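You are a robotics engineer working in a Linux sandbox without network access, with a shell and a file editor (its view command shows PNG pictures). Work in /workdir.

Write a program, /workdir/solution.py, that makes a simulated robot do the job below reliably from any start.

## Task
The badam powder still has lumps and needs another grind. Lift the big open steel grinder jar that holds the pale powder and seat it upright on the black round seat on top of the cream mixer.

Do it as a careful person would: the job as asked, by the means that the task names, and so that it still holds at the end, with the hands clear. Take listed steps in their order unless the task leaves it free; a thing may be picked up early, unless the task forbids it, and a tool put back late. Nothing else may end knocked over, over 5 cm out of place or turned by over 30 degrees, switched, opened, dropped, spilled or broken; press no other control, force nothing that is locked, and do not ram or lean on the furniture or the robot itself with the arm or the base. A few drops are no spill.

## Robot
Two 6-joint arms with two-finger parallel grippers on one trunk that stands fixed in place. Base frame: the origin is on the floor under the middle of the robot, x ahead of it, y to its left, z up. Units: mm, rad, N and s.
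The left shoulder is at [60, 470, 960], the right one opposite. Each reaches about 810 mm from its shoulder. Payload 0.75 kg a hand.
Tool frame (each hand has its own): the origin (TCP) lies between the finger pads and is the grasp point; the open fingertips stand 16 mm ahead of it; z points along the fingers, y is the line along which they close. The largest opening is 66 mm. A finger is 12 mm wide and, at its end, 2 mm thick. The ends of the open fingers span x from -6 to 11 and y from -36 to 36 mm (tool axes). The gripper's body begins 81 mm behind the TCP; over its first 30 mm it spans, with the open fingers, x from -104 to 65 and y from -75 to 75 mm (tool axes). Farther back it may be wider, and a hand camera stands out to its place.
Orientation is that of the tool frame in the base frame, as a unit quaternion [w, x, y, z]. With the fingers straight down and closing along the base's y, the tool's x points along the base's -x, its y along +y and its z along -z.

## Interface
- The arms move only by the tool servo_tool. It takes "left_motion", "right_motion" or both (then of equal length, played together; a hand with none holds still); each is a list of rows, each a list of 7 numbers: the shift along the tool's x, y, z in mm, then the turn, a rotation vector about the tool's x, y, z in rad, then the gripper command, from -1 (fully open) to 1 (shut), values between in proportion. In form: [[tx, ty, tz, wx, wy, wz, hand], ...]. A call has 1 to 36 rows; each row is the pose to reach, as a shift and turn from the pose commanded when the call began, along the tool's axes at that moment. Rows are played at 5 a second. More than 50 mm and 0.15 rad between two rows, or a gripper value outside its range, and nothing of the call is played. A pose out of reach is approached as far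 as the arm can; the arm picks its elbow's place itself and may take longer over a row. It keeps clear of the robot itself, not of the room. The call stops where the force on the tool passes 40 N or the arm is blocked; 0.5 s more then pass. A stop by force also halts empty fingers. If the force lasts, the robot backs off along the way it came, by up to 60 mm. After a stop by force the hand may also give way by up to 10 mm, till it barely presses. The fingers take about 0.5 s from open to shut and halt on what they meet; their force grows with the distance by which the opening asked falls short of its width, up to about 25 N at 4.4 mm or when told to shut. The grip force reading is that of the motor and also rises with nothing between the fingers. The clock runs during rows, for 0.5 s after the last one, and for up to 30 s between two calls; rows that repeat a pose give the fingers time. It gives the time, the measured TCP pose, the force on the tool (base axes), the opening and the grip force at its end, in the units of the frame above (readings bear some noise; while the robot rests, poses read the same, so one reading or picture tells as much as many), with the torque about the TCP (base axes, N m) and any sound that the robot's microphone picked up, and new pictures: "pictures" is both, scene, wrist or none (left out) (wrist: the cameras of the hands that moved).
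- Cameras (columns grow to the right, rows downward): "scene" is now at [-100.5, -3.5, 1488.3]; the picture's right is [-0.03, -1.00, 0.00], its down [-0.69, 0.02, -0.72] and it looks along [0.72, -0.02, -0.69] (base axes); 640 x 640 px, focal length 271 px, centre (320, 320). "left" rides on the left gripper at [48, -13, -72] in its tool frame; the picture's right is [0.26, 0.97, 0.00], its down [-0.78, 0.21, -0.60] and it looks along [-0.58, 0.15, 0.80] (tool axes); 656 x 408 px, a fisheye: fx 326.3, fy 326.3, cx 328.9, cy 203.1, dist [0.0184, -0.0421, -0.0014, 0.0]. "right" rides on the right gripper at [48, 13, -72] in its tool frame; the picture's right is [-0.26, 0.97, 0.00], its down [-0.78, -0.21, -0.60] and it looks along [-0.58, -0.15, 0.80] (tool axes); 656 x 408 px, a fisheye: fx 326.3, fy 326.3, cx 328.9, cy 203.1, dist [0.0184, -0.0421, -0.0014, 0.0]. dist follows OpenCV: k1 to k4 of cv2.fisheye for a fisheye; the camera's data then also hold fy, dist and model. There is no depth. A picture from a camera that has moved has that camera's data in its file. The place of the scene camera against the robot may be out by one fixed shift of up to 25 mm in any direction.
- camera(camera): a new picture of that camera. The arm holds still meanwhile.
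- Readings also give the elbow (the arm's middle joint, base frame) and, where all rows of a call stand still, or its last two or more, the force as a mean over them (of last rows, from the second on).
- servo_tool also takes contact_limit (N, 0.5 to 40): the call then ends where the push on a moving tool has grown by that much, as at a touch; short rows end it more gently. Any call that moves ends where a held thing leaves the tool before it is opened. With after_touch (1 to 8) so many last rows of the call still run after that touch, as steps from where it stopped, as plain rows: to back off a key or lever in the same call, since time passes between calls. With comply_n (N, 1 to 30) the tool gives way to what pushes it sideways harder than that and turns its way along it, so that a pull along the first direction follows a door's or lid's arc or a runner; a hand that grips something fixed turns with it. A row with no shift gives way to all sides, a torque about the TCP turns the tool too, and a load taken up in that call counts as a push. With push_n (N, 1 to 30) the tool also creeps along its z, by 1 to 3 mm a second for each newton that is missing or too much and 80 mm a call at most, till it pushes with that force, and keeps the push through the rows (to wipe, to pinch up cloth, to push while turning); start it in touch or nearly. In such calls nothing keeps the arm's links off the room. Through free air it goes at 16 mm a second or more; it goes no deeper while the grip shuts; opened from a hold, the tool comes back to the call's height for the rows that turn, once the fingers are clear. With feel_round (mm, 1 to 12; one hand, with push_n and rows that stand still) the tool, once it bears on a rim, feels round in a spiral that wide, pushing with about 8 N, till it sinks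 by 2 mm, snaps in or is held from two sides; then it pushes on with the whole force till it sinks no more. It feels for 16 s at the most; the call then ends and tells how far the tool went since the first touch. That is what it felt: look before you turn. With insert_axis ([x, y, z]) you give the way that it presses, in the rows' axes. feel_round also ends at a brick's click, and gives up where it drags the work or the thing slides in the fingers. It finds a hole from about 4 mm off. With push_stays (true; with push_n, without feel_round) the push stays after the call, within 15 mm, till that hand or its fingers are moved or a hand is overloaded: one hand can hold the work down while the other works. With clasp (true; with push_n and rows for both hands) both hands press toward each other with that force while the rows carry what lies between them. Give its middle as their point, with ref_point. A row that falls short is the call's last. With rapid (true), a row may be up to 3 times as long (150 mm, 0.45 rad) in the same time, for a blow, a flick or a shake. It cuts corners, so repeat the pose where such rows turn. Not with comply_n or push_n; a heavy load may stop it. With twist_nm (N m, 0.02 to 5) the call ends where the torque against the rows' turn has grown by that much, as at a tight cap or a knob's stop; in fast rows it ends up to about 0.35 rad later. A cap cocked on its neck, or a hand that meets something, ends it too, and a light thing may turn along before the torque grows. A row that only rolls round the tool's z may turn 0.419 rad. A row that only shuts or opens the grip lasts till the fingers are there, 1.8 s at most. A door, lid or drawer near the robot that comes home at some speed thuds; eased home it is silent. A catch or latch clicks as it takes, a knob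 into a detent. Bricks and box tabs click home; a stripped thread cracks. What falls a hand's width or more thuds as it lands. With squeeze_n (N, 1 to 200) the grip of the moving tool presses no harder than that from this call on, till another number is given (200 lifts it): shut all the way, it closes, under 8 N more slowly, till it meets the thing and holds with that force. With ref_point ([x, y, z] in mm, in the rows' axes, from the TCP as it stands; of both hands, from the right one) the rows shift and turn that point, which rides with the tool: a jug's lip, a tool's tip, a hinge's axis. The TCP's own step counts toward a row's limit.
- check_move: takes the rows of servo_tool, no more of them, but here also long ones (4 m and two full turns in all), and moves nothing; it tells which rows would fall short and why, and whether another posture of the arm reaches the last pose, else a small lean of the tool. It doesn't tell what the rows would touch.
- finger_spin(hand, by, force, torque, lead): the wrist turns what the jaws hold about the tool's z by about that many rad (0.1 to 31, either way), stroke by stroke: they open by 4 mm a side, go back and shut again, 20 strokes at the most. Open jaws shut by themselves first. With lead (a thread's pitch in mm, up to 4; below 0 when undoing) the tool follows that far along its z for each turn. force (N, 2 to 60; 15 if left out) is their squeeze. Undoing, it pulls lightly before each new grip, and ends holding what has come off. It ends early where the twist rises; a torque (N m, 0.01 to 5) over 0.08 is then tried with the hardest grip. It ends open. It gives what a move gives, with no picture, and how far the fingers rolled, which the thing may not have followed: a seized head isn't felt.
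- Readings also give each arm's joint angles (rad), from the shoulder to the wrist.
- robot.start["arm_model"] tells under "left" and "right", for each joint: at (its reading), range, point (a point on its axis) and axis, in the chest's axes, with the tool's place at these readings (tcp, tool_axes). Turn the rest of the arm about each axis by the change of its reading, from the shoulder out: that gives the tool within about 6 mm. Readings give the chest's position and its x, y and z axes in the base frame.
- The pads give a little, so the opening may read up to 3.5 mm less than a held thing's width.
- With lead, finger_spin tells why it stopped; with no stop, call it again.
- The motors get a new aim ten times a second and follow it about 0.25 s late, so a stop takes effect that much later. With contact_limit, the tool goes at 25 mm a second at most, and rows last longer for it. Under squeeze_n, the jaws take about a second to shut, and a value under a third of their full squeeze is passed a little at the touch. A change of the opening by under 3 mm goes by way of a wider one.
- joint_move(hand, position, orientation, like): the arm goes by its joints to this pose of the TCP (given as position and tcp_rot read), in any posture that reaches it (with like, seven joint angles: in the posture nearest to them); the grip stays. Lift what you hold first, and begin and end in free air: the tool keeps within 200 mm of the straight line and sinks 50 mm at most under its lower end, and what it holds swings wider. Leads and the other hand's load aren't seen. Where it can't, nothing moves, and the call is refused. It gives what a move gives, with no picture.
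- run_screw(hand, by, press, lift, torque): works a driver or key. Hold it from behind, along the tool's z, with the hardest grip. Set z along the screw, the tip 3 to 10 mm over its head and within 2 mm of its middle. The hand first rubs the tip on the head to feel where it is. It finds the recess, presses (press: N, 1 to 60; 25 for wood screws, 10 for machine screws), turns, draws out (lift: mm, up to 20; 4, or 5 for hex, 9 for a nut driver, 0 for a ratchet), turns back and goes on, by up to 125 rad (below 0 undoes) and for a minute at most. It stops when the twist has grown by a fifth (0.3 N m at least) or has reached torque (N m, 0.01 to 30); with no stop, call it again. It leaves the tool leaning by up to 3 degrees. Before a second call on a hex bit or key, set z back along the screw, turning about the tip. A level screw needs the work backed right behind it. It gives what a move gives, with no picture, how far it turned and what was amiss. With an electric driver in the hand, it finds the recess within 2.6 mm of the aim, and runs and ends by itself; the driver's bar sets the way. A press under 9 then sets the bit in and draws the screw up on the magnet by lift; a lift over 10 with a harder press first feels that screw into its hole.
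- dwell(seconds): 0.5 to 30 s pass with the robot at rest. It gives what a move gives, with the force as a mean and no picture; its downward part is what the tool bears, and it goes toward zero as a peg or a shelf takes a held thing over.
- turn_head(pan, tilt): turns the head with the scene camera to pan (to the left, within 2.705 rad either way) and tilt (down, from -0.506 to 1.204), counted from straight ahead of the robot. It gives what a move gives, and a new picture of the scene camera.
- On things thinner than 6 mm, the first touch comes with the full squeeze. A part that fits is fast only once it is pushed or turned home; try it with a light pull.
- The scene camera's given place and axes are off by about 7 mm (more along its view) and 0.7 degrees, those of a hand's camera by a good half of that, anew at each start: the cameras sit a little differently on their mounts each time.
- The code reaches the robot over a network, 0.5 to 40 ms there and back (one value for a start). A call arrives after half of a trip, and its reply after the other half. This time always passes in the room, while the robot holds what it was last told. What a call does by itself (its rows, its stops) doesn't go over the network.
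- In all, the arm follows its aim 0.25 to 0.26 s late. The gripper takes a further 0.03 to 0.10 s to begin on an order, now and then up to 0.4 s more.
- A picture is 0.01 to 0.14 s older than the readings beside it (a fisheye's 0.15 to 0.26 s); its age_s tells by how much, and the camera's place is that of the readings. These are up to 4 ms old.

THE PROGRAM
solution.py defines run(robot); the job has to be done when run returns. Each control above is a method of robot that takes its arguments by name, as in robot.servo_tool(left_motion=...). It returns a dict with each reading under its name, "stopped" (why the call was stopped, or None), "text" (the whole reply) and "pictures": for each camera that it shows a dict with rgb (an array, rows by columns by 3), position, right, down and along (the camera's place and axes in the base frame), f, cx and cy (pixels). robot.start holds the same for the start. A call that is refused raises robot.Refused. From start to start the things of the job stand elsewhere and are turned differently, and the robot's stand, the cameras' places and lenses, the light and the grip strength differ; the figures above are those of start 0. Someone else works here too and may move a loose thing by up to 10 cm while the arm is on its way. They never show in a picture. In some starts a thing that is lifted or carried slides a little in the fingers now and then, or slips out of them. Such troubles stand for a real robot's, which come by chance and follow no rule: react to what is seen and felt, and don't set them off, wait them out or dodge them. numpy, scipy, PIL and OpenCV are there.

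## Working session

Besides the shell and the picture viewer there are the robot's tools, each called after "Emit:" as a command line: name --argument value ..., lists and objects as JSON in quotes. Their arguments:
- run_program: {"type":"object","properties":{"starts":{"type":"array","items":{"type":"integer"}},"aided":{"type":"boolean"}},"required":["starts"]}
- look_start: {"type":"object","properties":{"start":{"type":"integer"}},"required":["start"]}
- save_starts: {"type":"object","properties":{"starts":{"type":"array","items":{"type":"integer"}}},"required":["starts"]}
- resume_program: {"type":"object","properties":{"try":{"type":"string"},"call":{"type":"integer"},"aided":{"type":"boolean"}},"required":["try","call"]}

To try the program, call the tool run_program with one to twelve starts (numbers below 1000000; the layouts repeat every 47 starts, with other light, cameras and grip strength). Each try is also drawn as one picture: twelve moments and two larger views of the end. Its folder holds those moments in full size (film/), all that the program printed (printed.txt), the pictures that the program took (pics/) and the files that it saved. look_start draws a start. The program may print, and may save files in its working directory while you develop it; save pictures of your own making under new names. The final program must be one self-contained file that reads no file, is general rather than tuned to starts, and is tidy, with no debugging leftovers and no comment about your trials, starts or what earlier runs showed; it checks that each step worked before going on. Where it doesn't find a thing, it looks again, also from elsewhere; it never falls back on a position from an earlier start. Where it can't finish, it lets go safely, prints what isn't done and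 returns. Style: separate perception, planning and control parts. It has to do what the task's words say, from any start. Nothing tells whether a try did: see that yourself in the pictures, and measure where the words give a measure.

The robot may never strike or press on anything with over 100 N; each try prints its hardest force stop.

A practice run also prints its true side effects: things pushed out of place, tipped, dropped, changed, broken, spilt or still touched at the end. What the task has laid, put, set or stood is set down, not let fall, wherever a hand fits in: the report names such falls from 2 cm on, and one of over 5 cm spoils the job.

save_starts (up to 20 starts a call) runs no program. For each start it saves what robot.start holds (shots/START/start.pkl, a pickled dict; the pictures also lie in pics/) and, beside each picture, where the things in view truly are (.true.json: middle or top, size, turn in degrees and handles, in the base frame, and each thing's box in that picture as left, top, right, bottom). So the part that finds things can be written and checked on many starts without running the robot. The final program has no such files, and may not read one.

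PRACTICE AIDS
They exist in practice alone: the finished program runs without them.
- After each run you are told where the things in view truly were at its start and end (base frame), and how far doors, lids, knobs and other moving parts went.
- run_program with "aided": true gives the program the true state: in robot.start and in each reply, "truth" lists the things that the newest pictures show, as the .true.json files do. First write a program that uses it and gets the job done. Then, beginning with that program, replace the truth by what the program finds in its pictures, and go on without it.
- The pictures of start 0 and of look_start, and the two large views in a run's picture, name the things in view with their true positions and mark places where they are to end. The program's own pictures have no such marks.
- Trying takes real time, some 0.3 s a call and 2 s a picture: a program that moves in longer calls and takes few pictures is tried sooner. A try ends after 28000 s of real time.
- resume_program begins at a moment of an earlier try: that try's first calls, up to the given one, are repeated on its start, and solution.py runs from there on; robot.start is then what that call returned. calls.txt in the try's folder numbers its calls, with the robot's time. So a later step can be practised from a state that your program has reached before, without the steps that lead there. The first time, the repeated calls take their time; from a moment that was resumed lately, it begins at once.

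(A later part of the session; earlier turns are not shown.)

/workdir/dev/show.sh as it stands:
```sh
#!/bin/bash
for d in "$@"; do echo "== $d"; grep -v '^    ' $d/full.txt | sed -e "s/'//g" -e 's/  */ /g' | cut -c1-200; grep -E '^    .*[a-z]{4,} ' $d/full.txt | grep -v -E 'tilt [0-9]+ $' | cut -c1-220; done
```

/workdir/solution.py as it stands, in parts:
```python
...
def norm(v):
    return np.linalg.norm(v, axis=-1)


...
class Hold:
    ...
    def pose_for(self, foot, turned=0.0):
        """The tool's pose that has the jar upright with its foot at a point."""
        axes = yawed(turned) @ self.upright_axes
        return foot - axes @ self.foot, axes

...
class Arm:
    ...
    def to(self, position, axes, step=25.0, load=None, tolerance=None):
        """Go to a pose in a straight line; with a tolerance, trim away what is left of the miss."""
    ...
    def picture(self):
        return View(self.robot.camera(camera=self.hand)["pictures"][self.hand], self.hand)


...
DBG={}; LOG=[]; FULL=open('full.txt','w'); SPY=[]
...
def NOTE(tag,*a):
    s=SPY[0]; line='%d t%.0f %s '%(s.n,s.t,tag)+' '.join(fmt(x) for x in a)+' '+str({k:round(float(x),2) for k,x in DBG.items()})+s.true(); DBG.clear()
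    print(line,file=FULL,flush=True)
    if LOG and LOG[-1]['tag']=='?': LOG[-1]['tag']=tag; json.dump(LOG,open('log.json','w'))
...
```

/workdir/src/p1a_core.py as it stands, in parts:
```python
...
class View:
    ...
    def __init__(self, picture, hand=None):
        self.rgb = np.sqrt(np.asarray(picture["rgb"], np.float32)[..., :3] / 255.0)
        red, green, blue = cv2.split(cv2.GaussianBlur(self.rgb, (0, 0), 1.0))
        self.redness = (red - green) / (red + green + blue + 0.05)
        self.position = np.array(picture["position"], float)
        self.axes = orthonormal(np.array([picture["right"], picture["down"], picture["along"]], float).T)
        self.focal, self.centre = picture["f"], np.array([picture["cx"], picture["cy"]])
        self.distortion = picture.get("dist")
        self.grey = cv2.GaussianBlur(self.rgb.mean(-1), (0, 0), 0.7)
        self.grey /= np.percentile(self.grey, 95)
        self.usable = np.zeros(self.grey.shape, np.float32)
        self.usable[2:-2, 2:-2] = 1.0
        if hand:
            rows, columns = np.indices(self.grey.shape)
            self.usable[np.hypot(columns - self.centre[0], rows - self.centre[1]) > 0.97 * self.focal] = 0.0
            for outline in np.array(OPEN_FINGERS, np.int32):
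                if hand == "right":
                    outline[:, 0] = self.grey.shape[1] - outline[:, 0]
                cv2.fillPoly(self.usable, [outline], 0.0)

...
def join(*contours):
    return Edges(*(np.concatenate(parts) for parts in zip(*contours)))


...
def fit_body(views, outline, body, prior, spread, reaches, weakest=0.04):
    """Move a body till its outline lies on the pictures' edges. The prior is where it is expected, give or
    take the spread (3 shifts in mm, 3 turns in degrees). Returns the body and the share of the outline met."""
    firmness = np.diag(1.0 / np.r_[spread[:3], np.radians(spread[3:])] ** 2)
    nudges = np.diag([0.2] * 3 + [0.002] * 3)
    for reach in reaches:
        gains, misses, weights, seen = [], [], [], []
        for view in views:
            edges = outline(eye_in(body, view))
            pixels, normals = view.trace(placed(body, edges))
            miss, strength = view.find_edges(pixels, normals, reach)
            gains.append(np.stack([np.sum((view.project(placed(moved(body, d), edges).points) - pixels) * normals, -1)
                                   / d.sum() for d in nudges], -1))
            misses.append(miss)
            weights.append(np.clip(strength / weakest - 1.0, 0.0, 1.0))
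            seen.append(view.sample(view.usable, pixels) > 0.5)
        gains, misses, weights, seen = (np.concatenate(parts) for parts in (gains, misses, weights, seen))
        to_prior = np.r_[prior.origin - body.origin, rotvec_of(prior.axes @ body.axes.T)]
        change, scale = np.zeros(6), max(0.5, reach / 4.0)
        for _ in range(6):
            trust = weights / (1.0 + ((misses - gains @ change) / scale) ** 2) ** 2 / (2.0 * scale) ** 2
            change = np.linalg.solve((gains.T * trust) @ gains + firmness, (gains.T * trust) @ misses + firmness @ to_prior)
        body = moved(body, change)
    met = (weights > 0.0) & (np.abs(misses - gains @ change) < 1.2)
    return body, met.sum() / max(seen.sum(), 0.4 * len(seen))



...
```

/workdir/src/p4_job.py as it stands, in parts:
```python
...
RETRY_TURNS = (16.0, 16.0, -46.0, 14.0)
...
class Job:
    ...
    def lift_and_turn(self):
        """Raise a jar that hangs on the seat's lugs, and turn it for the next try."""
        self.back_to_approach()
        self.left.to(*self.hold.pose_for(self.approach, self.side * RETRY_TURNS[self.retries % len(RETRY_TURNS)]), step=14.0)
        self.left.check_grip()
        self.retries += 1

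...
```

```bash
cd /workdir; for s in 107 94 110 105; do dev/show.sh runs/031_start$s | cut -c1-220; done
```

```text
== runs/031_start107
5 t10 rim left@[ 419.9 151.5 1061.1] w66.0 [635. -37.4 903. ] rot[ 0.6 -3. 0. ] {mscore: 0.38, mmet: 0.99, score: 0.53, met: 0.99} | T [634.1 -49.4 760. ] yaw -170 tilt 0
6 t10 located ([635. -37.4] -172.0) ([576.8 286. ] -0.8) 252.0 {hbest: 0.36, hrival: 0.0, score: 0.53, met: 0.97} | T [634.1 -49.4 760. ] yaw -170 tilt 0
6 t10 plan right (-73.0 1 50.0) [414.8 1. ] 0.0 False {} | T [634.1 -49.4 760. ] yaw -170 tilt 0
9 t17 rim right@[ 604.9 -116.2 959. ] w66.0 [629.9 -49.1 916.5] rot[-0.8 0.8 0. ] {met: 0.88} | T [634.1 -49.4 760. ] yaw -170 tilt 0
11 t22 straddle right@[ 646.6 -108.8 903.1] w66.0 [ 648.3 -109.3 903.5] {} | T [634.1 -49.4 760. ] yaw -170 tilt 0
13 t30 slid right@[433. -66.6 904.4] w4.8 [430.7 -65.1 903.5] {} | T [425.9 -13.5 760. ] yaw -168 tilt 0
19 t43 rim left@[ 353.6 91.7 1061. ] w66.0 [424.7 -7.7 903.9] rot[ 0.2 -3.6 0. ] {mscore: 0.38, mmet: 1.0, score: 0.5, met: 0.97} | T [425.9 -14.5 760. ] yaw -168 tilt 0
20 t43 located ([424.7 -7.7] -173.0) ([579.9 278.6] -0.9) 252.0 {hbest: 0.37, hrival: 0.08, score: 0.5, met: 0.99} | T [425.9 -14.5 760. ] yaw -168 tilt 0
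20 t43 plan left (97.4 -1 20.0) [387.9 158.6] 0.0 True {} | T [425.9 -14.5 760. ] yaw -168 tilt 0
22 t47 rim left@[395.5 57. 961.9] w66.0 [429.9 2.2 898.1] rot[ 0.4 -4.4 0. ] {met: 0.85} | T [425.9 -14.5 760. ] yaw -168 tilt 0
24 t52 straddle left@[421.5 64.5 881.4] w66.0 [421.8 64.7 882.3] {} | T [425.9 -14.5 760. ] yaw -168 tilt 0
26 t60 slid left@[382.7 223. 881.6] w3.9 [382.4 226.1 882.3] {} | T [389.6 154.9 760. ] yaw -165 tilt 0
28 t64 standing Body([403.9 156.9 759.3] tilt [ 3.3 -0.7]) Body([391.1 159.5 760. ] tilt [0. 0.]) 22.4 {met: 0.73} | T [389.6 154.9 760. ] yaw -165 tilt 0
30 t66 jar Body([390.7 155.3 760.4] tilt [-1.5 0.9]) Body([391.6 160.1 783.6] tilt [-0.4 0.1]) 0.5 {met: 0.76} | T [388.1 152.6 761. ] yaw -170 tilt 1
30 t66 TROUBLE the jar slid in the fingers {} | T [388.1 152.6 761. ] yaw -170 tilt 1
40 t86 rim left@[ 309.3 242.9 1062.9] w65.7 [391.9 162.4 901.7] rot[ 1.3 -3.7 0. ] {mscore: 0.18, mmet: 0.81, score: 0.44, met: 0.99} | T [393.2 157.1 760. ] yaw -171 tilt 0
41 t86 located ([391.9 162.4] -169.0) ([580.3 276.3] -1.0) 255.0 {hbest: 0.36, hrival: -0.14, score: 0.45, met: 0.89} | T [393.2 157.1 760. ] yaw -171 tilt 0
41 t86 plan left (107.2 -1 20.0) [385.3 171.3] 0.0 True {} | T [393.2 157.1 760. ] yaw -171 tilt 0
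43 t90 rim left@[351.6 221.4 961.3] w65.7 [394.8 174. 897.2] rot[ 1.1 -4. 0. ] {met: 0.94} | T [393.2 157.1 760. ] yaw -171 tilt 0
45 t95 straddle left@[376.8 233.8 879.9] w65.7 [376.2 234.2 881.9] {} | T [393.2 157.1 760. ] yaw -171 tilt 0
47 t104 slid left@[370.4 237.9 880.8] w3.3 [368.1 237.3 881.9] {} | T [388.7 172.4 760. ] yaw -166 tilt 0
49 t107 standing Body([403.6 171.6 758.9] tilt [ 3.1 -0.7]) Body([389. 178.2 760. ] tilt [0. 0.]) 23.7 {met: 0.75} | T [388.7 172.4 760. ] yaw -166 tilt 0
51 t110 jar Body([390.5 164.8 791.9] tilt [4.8 2.5]) Body([388.6 178.7 783. ] tilt [-0.5 -0.2]) 25.6 {met: 0.71} | T [388. 166.1 790. ] yaw -169 tilt 6
52 t112 TROUBLE the jar left the fingers {} | T [381.1 221.6 760. ] yaw -170 tilt 0
59 t127 rim left@[ 288.3 300.4 1061.1] w66.0 [378.7 225.2 901.1] rot[ 1.7 -3.6 0. ] {mscore: 0.15, mmet: 0.84, score: 0.41, met: 0.96} | T [381.1 221.6 760. ] yaw -170 tilt 0
60 t127 located ([378.7 225.2] -168.0) ([577.9 273.5] -0.9) 255.0 {hbest: 0.35, hrival: -0.15, score: 0.41, met: 0.72} | T [381.1 221.6 760. ] yaw -170 tilt 0
60 t127 plan left (112.5 -1 20.0) [382.9 168.5] 0.0 True {} | T [381.1 221.6 760. ] yaw -170 tilt 0
62 t131 rim left@[330.8 282.3 959.3] w66.0 [380.5 237.4 897.6] rot[ 1.1 -4.1 0. ] {met: 0.84} | T [381.1 221.6 760. ] yaw -170 tilt 0
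65 t138 straddle left@[355.6 296.8 880.2] w66.0 [356.4 295.6 882.1] {} | T [381.1 221.6 760. ] yaw -170 tilt 0
67 t146 slid left@[358.8 238.2 880.7] w3.9 [359.7 232.8 882.1] {} | T [382.7 174.4 760. ] yaw -166 tilt 0
69 t149 standing Body([396.6 171.9 760.7] tilt [ 2.7 -0.2]) Body([383.1 181.5 760. ] tilt [0. 0.]) 24.0 {met: 0.71} | T [382.7 173.4 760. ] yaw -166 tilt 0
71 t152 jar Body([387.2 175.5 787.5] tilt [2.3 4.6]) Body([381.4 183.3 782.6] tilt [-0.5 -0.2]) 23.9 {met: 0.62} | T [381. 171.1 786. ] yaw -169 tilt 5
73 t157 jar Body([384.3 200. 962. ] tilt [-2.6 -0.2]) Body([379.7 183.8 962.1] tilt [-0.8 -0.8]) 24.8 {met: 0.92} | T [386.8 183. 961. ] yaw -167 tilt 3
79 t173 jar Body([568.8 284.7 960.7] tilt [-1.9 -0.6]) Body([566.8 285.7 961.9] tilt [-0.9 -0.5]) 24.5 {met: 0.9} | T [571.2 272.8 960. ] yaw -151 tilt 2
82 t178 jar Body([576.4 279.6 945.1] tilt [-0.4 -0.5]) Body([577.7 280.2 945.6] tilt [-0.2 -0.1]) 24.5 {met: 0.85} | T [578.4 270.4 945. ] yaw -152 tilt 1
84 t183 jar Body([579.2 276.8 911.1] tilt [-0.1 0.6]) Body([581. 279.1 911.8] tilt [0.2 0.7]) 24.1 {met: 0.85} | T [580.6 269. 911. ] yaw -153 tilt 1
86 t186 jar Body([579.2 277. 911.2] tilt [0.1 0.5]) Body([579.6 276.1 911.5] tilt [0.2 0.6]) 24.1 {met: 0.83} | T [580.6 270. 911. ] yaw -153 tilt 1
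92 t198 final Body([580. 278.6 910.8] tilt [-0.3 0.3]) ([578.8 279.6] -0.9) {met: 0.86} | T [581.6 269. 910. ] yaw -153 tilt 0
93 t204 end {} | T [581.6 269. 910. ] yaw -153 tilt 0
    52 l t112 [ 374.7  238.4 1011.8] F [ 3. -2.  6.] w 0.0  | T [381.1 221.6 760. ] yaw -170 tilt 0 stopped in row 10 (left hand): the held thing left the tool; the commanded pose is now the measured one
== runs/031_start94
5 t9 rim left@[ 356.9 94.9 1060.9] w65.9 [480.5 -17.7 911.9] rot[-0.8 -3. 0. ] {mscore: 0.37, mmet: 1.0, score: 0.52, met: 0.97} | T [470.8 -34.1 760. ] yaw -60 tilt 0
6 t9 located ([480.5 -17.7] -59.0) ([588.5 239.5] 0.5) 252.0 {hbest: 0.59, hrival: 0.05, score: 0.51, met: 0.85} | T [470.8 -34.1 760. ] yaw -60 tilt 0
6 t9 plan left (90.8 -1 20.0) [396.5 149.5] 0.0 True {} | T [470.8 -34.1 760. ] yaw -60 tilt 0
8 t13 rim left@[456.1 49.2 962. ] w65.9 [479.7 -23.4 908.9] rot[ 0.5 -2.5 0. ] {met: 0.9} | T [470.8 -34.1 760. ] yaw -60 tilt 0
11 t20 straddle left@[479.7 38.6 885.5] w65.9 [478.9 39.6 887.7] {} | T [470.8 -34.1 760. ] yaw -60 tilt 0
13 t28 slid left@[395.9 206.9 884.4] w3.6 [395.2 209.6 887.7] {} | T [388.8 141.9 760. ] yaw -60 tilt 0
15 t31 standing Body([402.8 147.5 763.8] tilt [1.5 1.1]) Body([396.8 143.2 760. ] tilt [0. 0.]) 20.6 {met: 0.73} | T [388.8 141.9 760. ] yaw -60 tilt 0
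17 t34 jar Body([397.6 142. 783.7] tilt [2.2 1.3]) Body([398.5 144.8 782.4] tilt [-0.9 0.3]) 18.6 {met: 0.63} | T [387.8 141. 786. ] yaw -65 tilt 3
19 t39 jar Body([400.3 161.1 965.5] tilt [-1.6 1.2]) Body([396.8 144.9 965.1] tilt [-0.7 0. ]) 19.5 {met: 0.89} | T [389.8 141. 965. ] yaw -65 tilt 2
25 t55 jar Body([586.7 239. 966.9] tilt [-0.3 -0.1]) Body([578.2 241.9 964.9] tilt [-0.7 -0.3]) 21.2 {met: 0.95} | T [578.8 222.4 966. ] yaw -33 tilt 0
28 t60 jar Body([585.1 238.1 936.7] tilt [-1.5 -1.2]) Body([585.7 238.3 935.6] tilt [-1.1 -1. ]) 22.8 {met: 0.74} | T [578. 219.8 933. ] yaw -34 tilt 2
31 t65 jar Body([586.8 234.5 911.6] tilt [0.7 1. ]) Body([585.4 234.2 913.8] tilt [0.4 0.6]) 20.1 {met: 0.77} | T [577. 218.8 912. ] yaw -34 tilt 1
33 t68 jar Body([586.4 234.4 911.9] tilt [0.6 0.9]) Body([584.8 235.2 910.5] tilt [0. 0.2]) 20.7 {met: 0.77} | T [577. 218.8 912. ] yaw -34 tilt 1
39 t81 final Body([586. 234.2 911.8] tilt [-1.4 -0.2]) ([588.1 236.6] 0.5) {met: 0.9} | T [579. 216.8 911. ] yaw -34 tilt 1
43 t93 straddle left@[ 557.2 272.4 1037.6] w65.9 [ 556.6 273.4 1037.2] {} | T [579. 216.8 911. ] yaw -34 tilt 1
49 t104 jar Body([575.5 249.4 966.2] tilt [-0.5 0.2]) Body([576.9 245.8 966.3] tilt [-0.8 -0.1]) 20.4 {met: 0.93} | T [567. 232.3 966. ] yaw -50 tilt 1
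51 t107 jar Body([585.5 239.9 948.2] tilt [-0.6 -0.1]) Body([585.5 238.2 948.6] tilt [-0.4 0. ]) 20.1 {met: 0.92} | T [577.3 221.6 948. ] yaw -51 tilt 1
53 t110 jar Body([586.2 238.1 946.9] tilt [-0.7 0.2]) Body([586.3 237.8 947.2] tilt [-0.6 0.1]) 19.8 {met: 0.93} | T [577.7 219.9 946. ] yaw -52 tilt 1
56 t115 jar Body([589.4 234.2 910.4] tilt [-0.1 0.3]) Body([589.8 235.3 910.2] tilt [-0. 0.3]) 20.1 {met: 0.92} | T [581.7 217.9 911. ] yaw -52 tilt 0
58 t118 jar Body([586.9 235.2 910.5] tilt [-0.2 0.1]) Body([586.9 234.8 909.9] tilt [-0.1 -0.1]) 20.7 {met: 0.89} | T [579.1 218.2 910. ] yaw -53 tilt 0
64 t129 final Body([586.6 234.9 910.4] tilt [-0.5 0.2]) ([588.1 236.6] 0.5) {met: 0.9} | T [579.1 218.2 910. ] yaw -53 tilt 0
65 t134 end {} | T [579.1 218.2 910. ] yaw -53 tilt 0
    27 l t60 [ 557.3  278.2 1059.9] F [-1.  1. -4.] w 4.0  | T [578.  219.8 933. ] yaw -34 tilt 2 stopped in row 6 (left hand): the force on the tool passed its limit at 40 N (the readings are from after the stop); the c
    29 l t63 [ 554.9  277.2 1037.7] F [-11.   4.  -7.] w 3.2  | T [578.5 219.  913. ] yaw -32 tilt 1 stopped in row 6 (left hand): the force on the tool passed its limit at 40 N (the readings are from after the stop); th
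    54 l t112 [ 572.5  282.8 1052.5] F [-12.   5. -11.] w 3.2  | T [576.7 220.9 926. ] yaw -52 tilt 1 stopped in row 5 (left hand): the force on the tool passed its limit at 40 N (the readings are from after the stop); t
== runs/031_start110
5 t9 rim left@[ 401. 133. 1061.] w66.0 [597.3 -69.2 902. ] rot[-4.2 2.7 0. ] {mscore: 0.33, mmet: 0.99, score: 0.49, met: 0.96} | T [603.3 -54.3 760. ] yaw 73 tilt 0
6 t9 located ([597.3 -69.2] 75.0) ([577.7 253.3] 0.5) 246.0 {hbest: 0.8, hrival: 0.15, score: 0.49, met: 0.98} | T [603.3 -54.3 760. ] yaw 73 tilt 0
6 t9 plan right (-203.3 -1 40.0) [441.7 -1.7] 0.0 False {} | T [603.3 -54.3 760. ] yaw 73 tilt 0
9 t17 rim right@[520. -81.4 957.6] w66.0 [597.3 -56.7 900.2] rot[ 4.3 -0.7 0. ] {met: 0.96} | T [603.3 -54.3 760. ] yaw 73 tilt 0
12 t24 straddle right@[539.6 -31.5 891.7] w66.0 [539.4 -31.8 891.3] {} | T [603.3 -54.3 760. ] yaw 73 tilt 0
14 t32 slid right@[391.7 27. 892.4] w3.4 [383.8 29.5 891.3] {} | T [446.4 0.2 760. ] yaw 64 tilt 0
20 t44 rim left@[ 348.2 112. 1062. ] w66.0 [447.7 -8. 902.7] rot[-3.8 2.6 0. ] {mscore: 0.33, mmet: 0.98, score: 0.47, met: 0.96} | T [446.4 0.2 760. ] yaw 64 tilt 0
21 t44 located ([447.7 -8. ] 66.0) ([578.6 261.4] 0.5) 246.0 {hbest: 0.78, hrival: 0.01, score: 0.47, met: 0.89} | T [446.4 0.2 760. ] yaw 64 tilt 0
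21 t44 plan left (179.0 1 20.0) [392.6 171.4] 0.0 True {} | T [446.4 0.2 760. ] yaw 64 tilt 0
23 t48 rim left@[381.8 15.8 964.2] w66.0 [445.3 -11.4 898.4] rot[-3.4 2.5 0. ] {met: 0.92} | T [446.4 0.2 760. ] yaw 64 tilt 0
25 t53 straddle left@[382.2 -10.3 881.9] w66.0 [382.3 -10.4 882.5] {} | T [446.4 0.2 760. ] yaw 64 tilt 0
27 t61 slid left@[327.8 167.7 882.8] w3.3 [328.4 170.8 882.5] {} | T [387.6 169.8 760. ] yaw 57 tilt 0
29 t64 standing Body([368.5 160.5 734.7] tilt [ 5. -0.2]) Body([390.4 166. 760. ] tilt [0. 0.]) 21.0 {met: 0.81} | T [387.6 169.8 760. ] yaw 57 tilt 0
31 t67 jar Body([399. 169.3 785.6] tilt [2.2 3.5]) Body([388.9 165.1 782.3] tilt [ 0. -0.6]) 19.7 {met: 0.79} | T [391.2 171.8 789. ] yaw 61 tilt 5
33 t72 jar Body([379.7 147.6 966.2] tilt [-0.3 -0.6]) Body([387.6 167.5 963.6] tilt [-0.1 -0.7]) 22.1 {met: 1.0} | T [380.4 160.3 965. ] yaw 59 tilt 1
39 t88 jar Body([564.4 268.6 965.1] tilt [ 0.4 -0.2]) Body([566.1 264.6 965.4] tilt [-0.2 -0.6]) 21.4 {met: 0.97} | T [566.8 280.8 964. ] yaw 72 tilt 1
42 t94 jar Body([573.7 261.8 943.7] tilt [ 0.7 -2. ]) Body([577.1 260.2 945.3] tilt [-0. -0.1]) 21.7 {met: 0.99} | T [578.3 272.7 943. ] yaw 73 tilt 2
46 t100 jar Body([574.1 259.3 937.7] tilt [ 0.4 -1.9]) Body([577. 258.8 939. ] tilt [-0.2 -0.7]) 21.6 {met: 0.8} | T [578.7 269.5 938. ] yaw 74 tilt 2
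50 t106 jar Body([582.8 260.9 929.3] tilt [1.1 1.9]) Body([583.7 259.3 930.2] tilt [1. 2.5]) 21.4 {met: 0.79} | T [582.1 272.4 930. ] yaw 75 tilt 2
56 t118 jar Body([566.1 261.3 987.4] tilt [0.1 1.2]) Body([571.3 261.7 990. ] tilt [1.3 2.2]) 19.2 {met: 0.93} | T [567. 272.5 987. ] yaw 90 tilt 1
60 t126 jar Body([576.7 260.6 950.9] tilt [1.1 0.1]) Body([577.1 260.9 951.3] tilt [0.1 0.3]) 19.5 {met: 1.0} | T [579. 271.5 951. ] yaw 90 tilt 1
62 t131 jar Body([579.4 260.2 910.6] tilt [0.1 0.4]) Body([579.1 260.1 909.8] tilt [0.1 0.3]) 20.1 {met: 0.99} | T [581. 271.5 911. ] yaw 90 tilt 1
64 t134 jar Body([578.7 259. 910.7] tilt [0. 0.6]) Body([580.1 259.8 911.9] tilt [0.2 0.6]) 18.9 {met: 0.98} | T [581. 270.5 911. ] yaw 90 tilt 1
70 t145 final Body([578.8 260.1 910.2] tilt [-0.1 -0.2]) ([577.4 259.7] 0.5) {met: 0.97} | T [581. 270.5 910. ] yaw 90 tilt 0
71 t151 end {} | T [581. 270.5 910. ] yaw 90 tilt 0
    47 l t103 [ 521.8  249.  1048.5] F [-21.   8. -18.] w 4.7  | T [576.7 269.5 923. ] yaw 74 tilt 1 stopped in row 4 (left hand): the force on the tool passed its limit at 40 N (the readings are from after the stop); th
    48 l t104 [ 522.1  250.3 1040.4] F [-22.   9. -18.] w 4.6  | T [578.7 270.5 917. ] yaw 74 tilt 1 stopped in row 4 (left hand): the force on the tool passed its limit at 40 N (the readings are from after the stop); th
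== runs/031_start105
5 t10 rim left@[ 353.9 113.8 1061.8] w66.0 [427.3 11.4 909. ] rot[-1.3 0.3 0. ] {mscore: 0.36, mmet: 1.0, score: 0.58, met: 0.92} | T [436.1 9.6 760. ] yaw -75 tilt 0
6 t10 located ([427.3 11.4] -76.0) ([519.2 223.5] 0.4) 249.0 {hbest: 0.59, hrival: 0.11, score: 0.59, met: 0.98} | T [436.1 9.6 760. ] yaw -75 tilt 0
6 t10 plan left (118.7 -1 20.0) [330.2 133.5] 0.0 True {} | T [436.1 9.6 760. ] yaw -75 tilt 0
8 t15 rim left@[375.5 58.9 961.1] w66.0 [432.6 7.9 908.5] rot[-0.9 -0.5 0. ] {met: 0.88} | T [436.1 9.6 760. ] yaw -75 tilt 0
10 t20 straddle left@[402.1 62.1 887.8] w66.0 [402.4 63.1 887.5] {} | T [436.1 9.6 760. ] yaw -75 tilt 0
12 t28 slid left@[301.9 183.1 888.1] w4.0 [302.6 187. 887.5] {} | T [332.6 132.7 760. ] yaw -76 tilt 0
14 t31 standing Body([322.9 135.6 751.1] tilt [1.6 2.6]) Body([332.4 126.5 760. ] tilt [0. 0.]) 16.8 {met: 0.59} | T [331.6 132.7 760. ] yaw -76 tilt 0
16 t34 jar Body([330.9 126.1 764.5] tilt [-2.8 -0.7]) Body([331.7 124.2 786.8] tilt [ 0.2 -0.1]) -2.1 {met: 0.54} | T [331. 129.8 762. ] yaw -77 tilt 3
16 t34 TROUBLE the jar slid in the fingers {} | T [331. 129.8 762. ] yaw -77 tilt 3
26 t55 rim left@[ 252.7 231. 1062.1] w66.0 [326.7 130.7 909. ] rot[-1.1 0.1 0. ] {mscore: 0.18, mmet: 0.86, score: 0.44, met: 1.01} | T [334. 128.8 760. ] yaw -77 tilt 0
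27 t55 located ([326.7 130.7] -78.0) ([522.9 224.5] 0.5) 255.0 {hbest: 0.67, hrival: 0.01, score: 0.44, met: 0.95} | T [334. 128.8 760. ] yaw -77 tilt 0
27 t55 plan left (98.2 -1 20.0) [327.9 119.5] 0.0 True {} | T [334. 128.8 760. ] yaw -77 tilt 0
29 t60 rim left@[294.3 195. 960.8] w66.0 [329.6 128.5 907.6] rot[-0.9 -0.2 0. ] {met: 0.98} | T [334. 128.8 760. ] yaw -77 tilt 0
31 t64 straddle left@[320.9 189.8 885.6] w66.0 [320.7 190.9 887.1] {} | T [334. 128.8 760. ] yaw -77 tilt 0
33 t73 slid left@[321.2 182.1 885.8] w4.2 [320.4 180.8 887.1] {} | T [331.9 124. 760. ] yaw -79 tilt 0
35 t76 standing Body([323.7 128.7 749.2] tilt [2.1 2.2]) Body([330.2 120.2 760. ] tilt [0. 0.]) 18.7 {met: 0.66} | T [331.9 124. 760. ] yaw -79 tilt 0
37 t79 jar Body([330.8 117.6 781.2] tilt [1.8 1.7]) Body([329.3 120.5 782.5] tilt [-0.5 -0.3]) 14.6 {met: 0.57} | T [329.2 119.4 785. ] yaw -84 tilt 3
39 t84 jar Body([328.3 127. 965.3] tilt [-2.5 0.6]) Body([327.8 120.6 963.1] tilt [-0.6 -0.6]) 18.3 {met: 0.87} | T [329.7 118.4 965. ] yaw -85 tilt 2
45 t100 jar Body([512.4 229.7 966.2] tilt [-0.6 -0.2]) Body([512.2 229.7 963.1] tilt [-0.7 -0.7]) 21.2 {met: 0.83} | T [518.4 225.8 965. ] yaw -64 tilt 1
48 t105 jar Body([523.3 227.3 943.8] tilt [-0.5 -0.4]) Body([523.1 224.6 945.6] tilt [-0.4 -0.1]) 19.6 {met: 0.89} | T [527.4 220.8 944. ] yaw -64 tilt 1
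51 t109 jar Body([523.7 224.4 946.1] tilt [ 0.3 -0.2]) Body([522.7 223.8 945.7] tilt [-0.1 -0.2]) 19.7 {met: 0.9} | T [527.4 218.8 946. ] yaw -64 tilt 0
53 t114 jar Body([524.6 223.2 912.7] tilt [-0.2 0.3]) Body([527.4 222.9 914.2] tilt [0.3 1. ]) 18.9 {met: 0.64} | T [527.8 217. 914. ] yaw -65 tilt 0
55 t116 jar Body([524.6 223.1 912.8] tilt [-0. 0.4]) Body([525.3 223.1 912.1] tilt [0.2 0.4]) 19.8 {met: 0.61} | T [528.8 217. 914. ] yaw -65 tilt 0
61 t129 jar Body([518.9 224. 973.8] tilt [0.8 1.7]) Body([518.4 229. 971.9] tilt [0.1 0.7]) 20.8 {met: 0.91} | T [521.9 221.2 974. ] yaw -81 tilt 2
64 t134 jar Body([524.6 226.8 945.9] tilt [-0.1 -0.4]) Body([523.5 224.1 946.4] tilt [-0.1 -0.2]) 20.3 {met: 0.87} | T [528.9 221.2 946. ] yaw -81 tilt 0
67 t138 jar Body([521.4 225.3 946.2] tilt [-0. -0.4]) Body([521.3 224.3 947.3] tilt [-0.1 -0.2]) 19.2 {met: 0.87} | T [525.9 219.2 946. ] yaw -81 tilt 0
69 t143 jar Body([524.6 224.3 909.8] tilt [-0.3 0.4]) Body([524.7 225.2 909. ] tilt [-0.2 -0.1]) 20.1 {met: 0.85} | T [528.9 218.2 910. ] yaw -81 tilt 0
71 t145 jar Body([524.7 224.4 910.2] tilt [-0.1 0.5]) Body([524.7 224.7 910.2] tilt [0. 0.2]) 20.2 {met: 0.76} | T [528.9 218.2 911. ] yaw -81 tilt 0
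77 t158 final Body([523.5 222.2 910. ] tilt [-0.5 0.2]) ([524.4 223.5] 0.5) {met: 0.88} | T [528.9 218.2 910. ] yaw -81 tilt 0
78 t163 end {} | T [528.9 218.2 910. ] yaw -81 tilt 0
```

View /workdir/runs/031_start107/film.png

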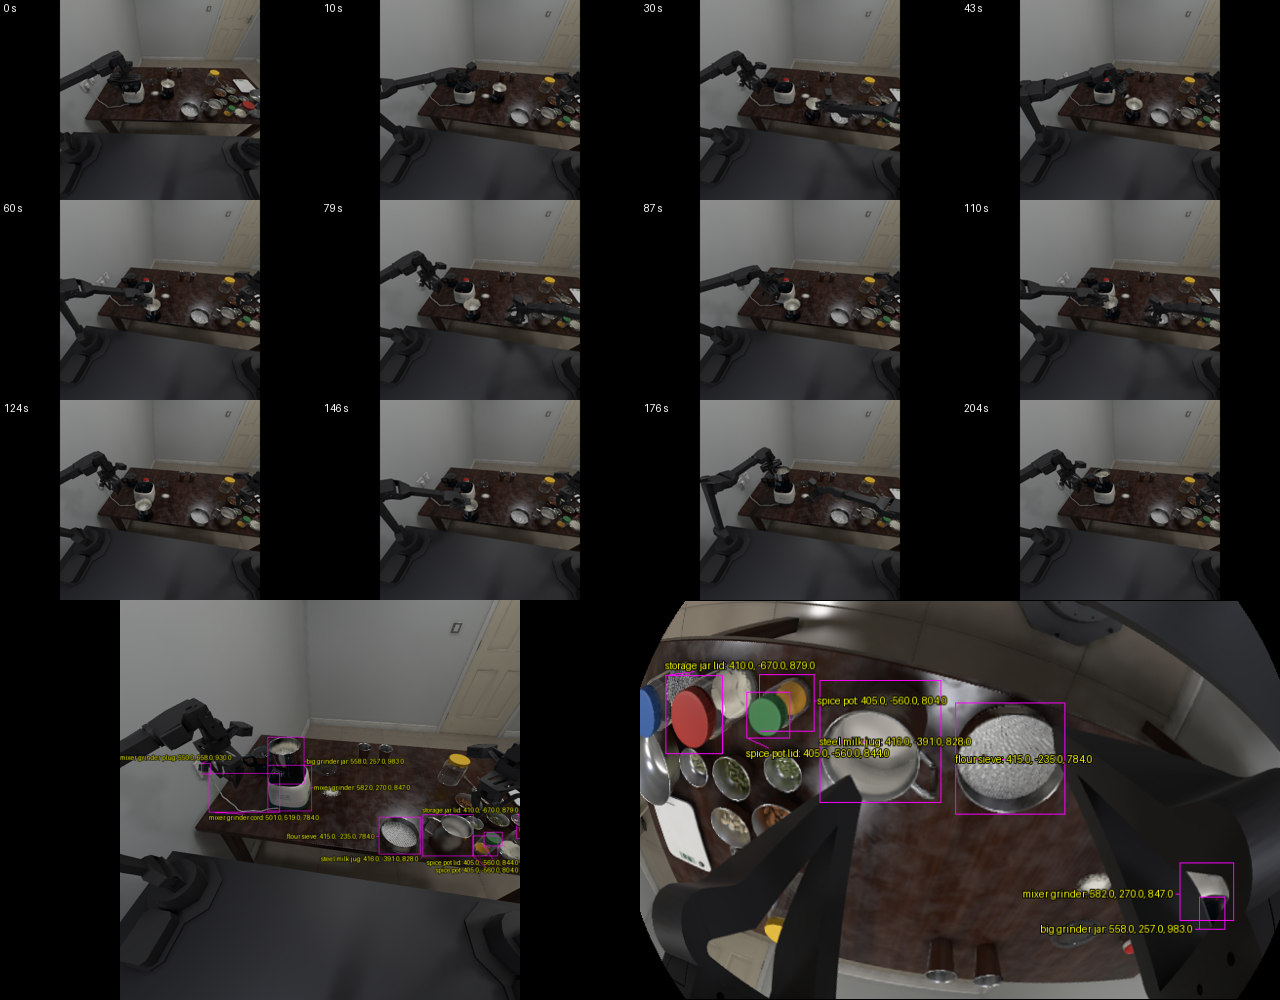

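```bash
cd /workdir && python - <<'E'
import glob,re,numpy as np
for d in sorted(glob.glob('runs/0[23]*/full.txt')):
    first=None
    for l in open(d):
        m=re.search(r'\| T \[([^\]]*)\]',l)
        if m:
            p=np.array(m.group(1).split(),float)
            if first is None: first=p
            if 'straddle' in l:
                if np.linalg.norm(p-first)>4: print(d,first,p)
                break
E
python - <<'E'
import re
def sub(f,a,b):
    s=open(f).read(); assert s.count(a)==1,(f,a,s.count(a)); open(f,'w').write(s.replace(a,b))
f='/workdir/src/p1a_core.py'
sub(f,'''        self.rgb = np.sqrt(np.asarray(picture["rgb"], np.float32)[..., :3] / 255.0)
        red, green, blue = cv2.split(cv2.GaussianBlur(self.rgb, (0, 0), 1.0))
''','''        rgb = np.sqrt(np.asarray(picture["rgb"], np.float32)[..., :3] / 255.0)
        red, green, blue = cv2.split(cv2.GaussianBlur(rgb, (0, 0), 1.0))
''')
sub(f,'self.rgb.mean(-1)','rgb.mean(-1)')
sub(f,'''            change = np.linalg.solve((gains.T * trust) @ gains + firmness, (gains.T * trust) @ misses + firmness @ to_prior)
''','''            weighted = gains.T * trust
            change = np.linalg.solve(weighted @ gains + firmness, weighted @ misses + firmness @ to_prior)
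''')
f='/workdir/src/p4_job.py'
sub(f,'''        self.left.to(*self.hold.pose_for(self.approach, self.side * RETRY_TURNS[self.retries % len(RETRY_TURNS)]), step=14.0)
''','''        turned = self.side * RETRY_TURNS[self.retries % len(RETRY_TURNS)]
        self.left.to(*self.hold.pose_for(self.approach, turned), step=14.0)
''')
E
cat > build.sh <<'E'
#!/bin/bash
cd /workdir/src
python - "$1" <<'P'
import re, sys
final = sys.argv[1] == 'final'
parts = ['p0_base', 'p1a_core', 'p1b_models', 'p2_plan', 'p3_control', 'p4_job'] + ([] if final else ['p5_debug'])
text = '\n\n\n'.join(open(p + '.py').read().strip('\n') for p in parts) + '\n'
if final:
    text = ''.join(l for l in text.splitlines(True) if not re.match(r'\s*(DBG\.update|NOTE\()', l))
open('../solution.py', 'w').write(text)
P
python -m py_compile ../solution.py
E
./build.sh final; wc -l solution.py; awk 'length>120{print FILENAME": "FNR": "length}' solution.py; grep -n -E 'DBG|NOTE|open\(' solution.py; python -m pyflakes solution.py 2>&1 | head
python - <<'E'
import re,ast
s=open('/workdir/solution.py').read()
t=ast.parse(s)
names=set()
for n in ast.walk(t):
    if isinstance(n,(ast.FunctionDef,ast.ClassDef)): names.add(n.name)
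    if isinstance(n,ast.Name) and isinstance(n.ctx,ast.Store): names.add(n.id)
    if isinstance(n,ast.Attribute) and isinstance(n.ctx,ast.Store): names.add(n.attr)
    if isinstance(n,ast.arg): names.add(n.arg)
print([n for n in names if len(re.findall(r'\b%s\b'%n,s))<2])
E
```

```text
1185 solution.py
python3.13: No module named pyflakes
[]
```

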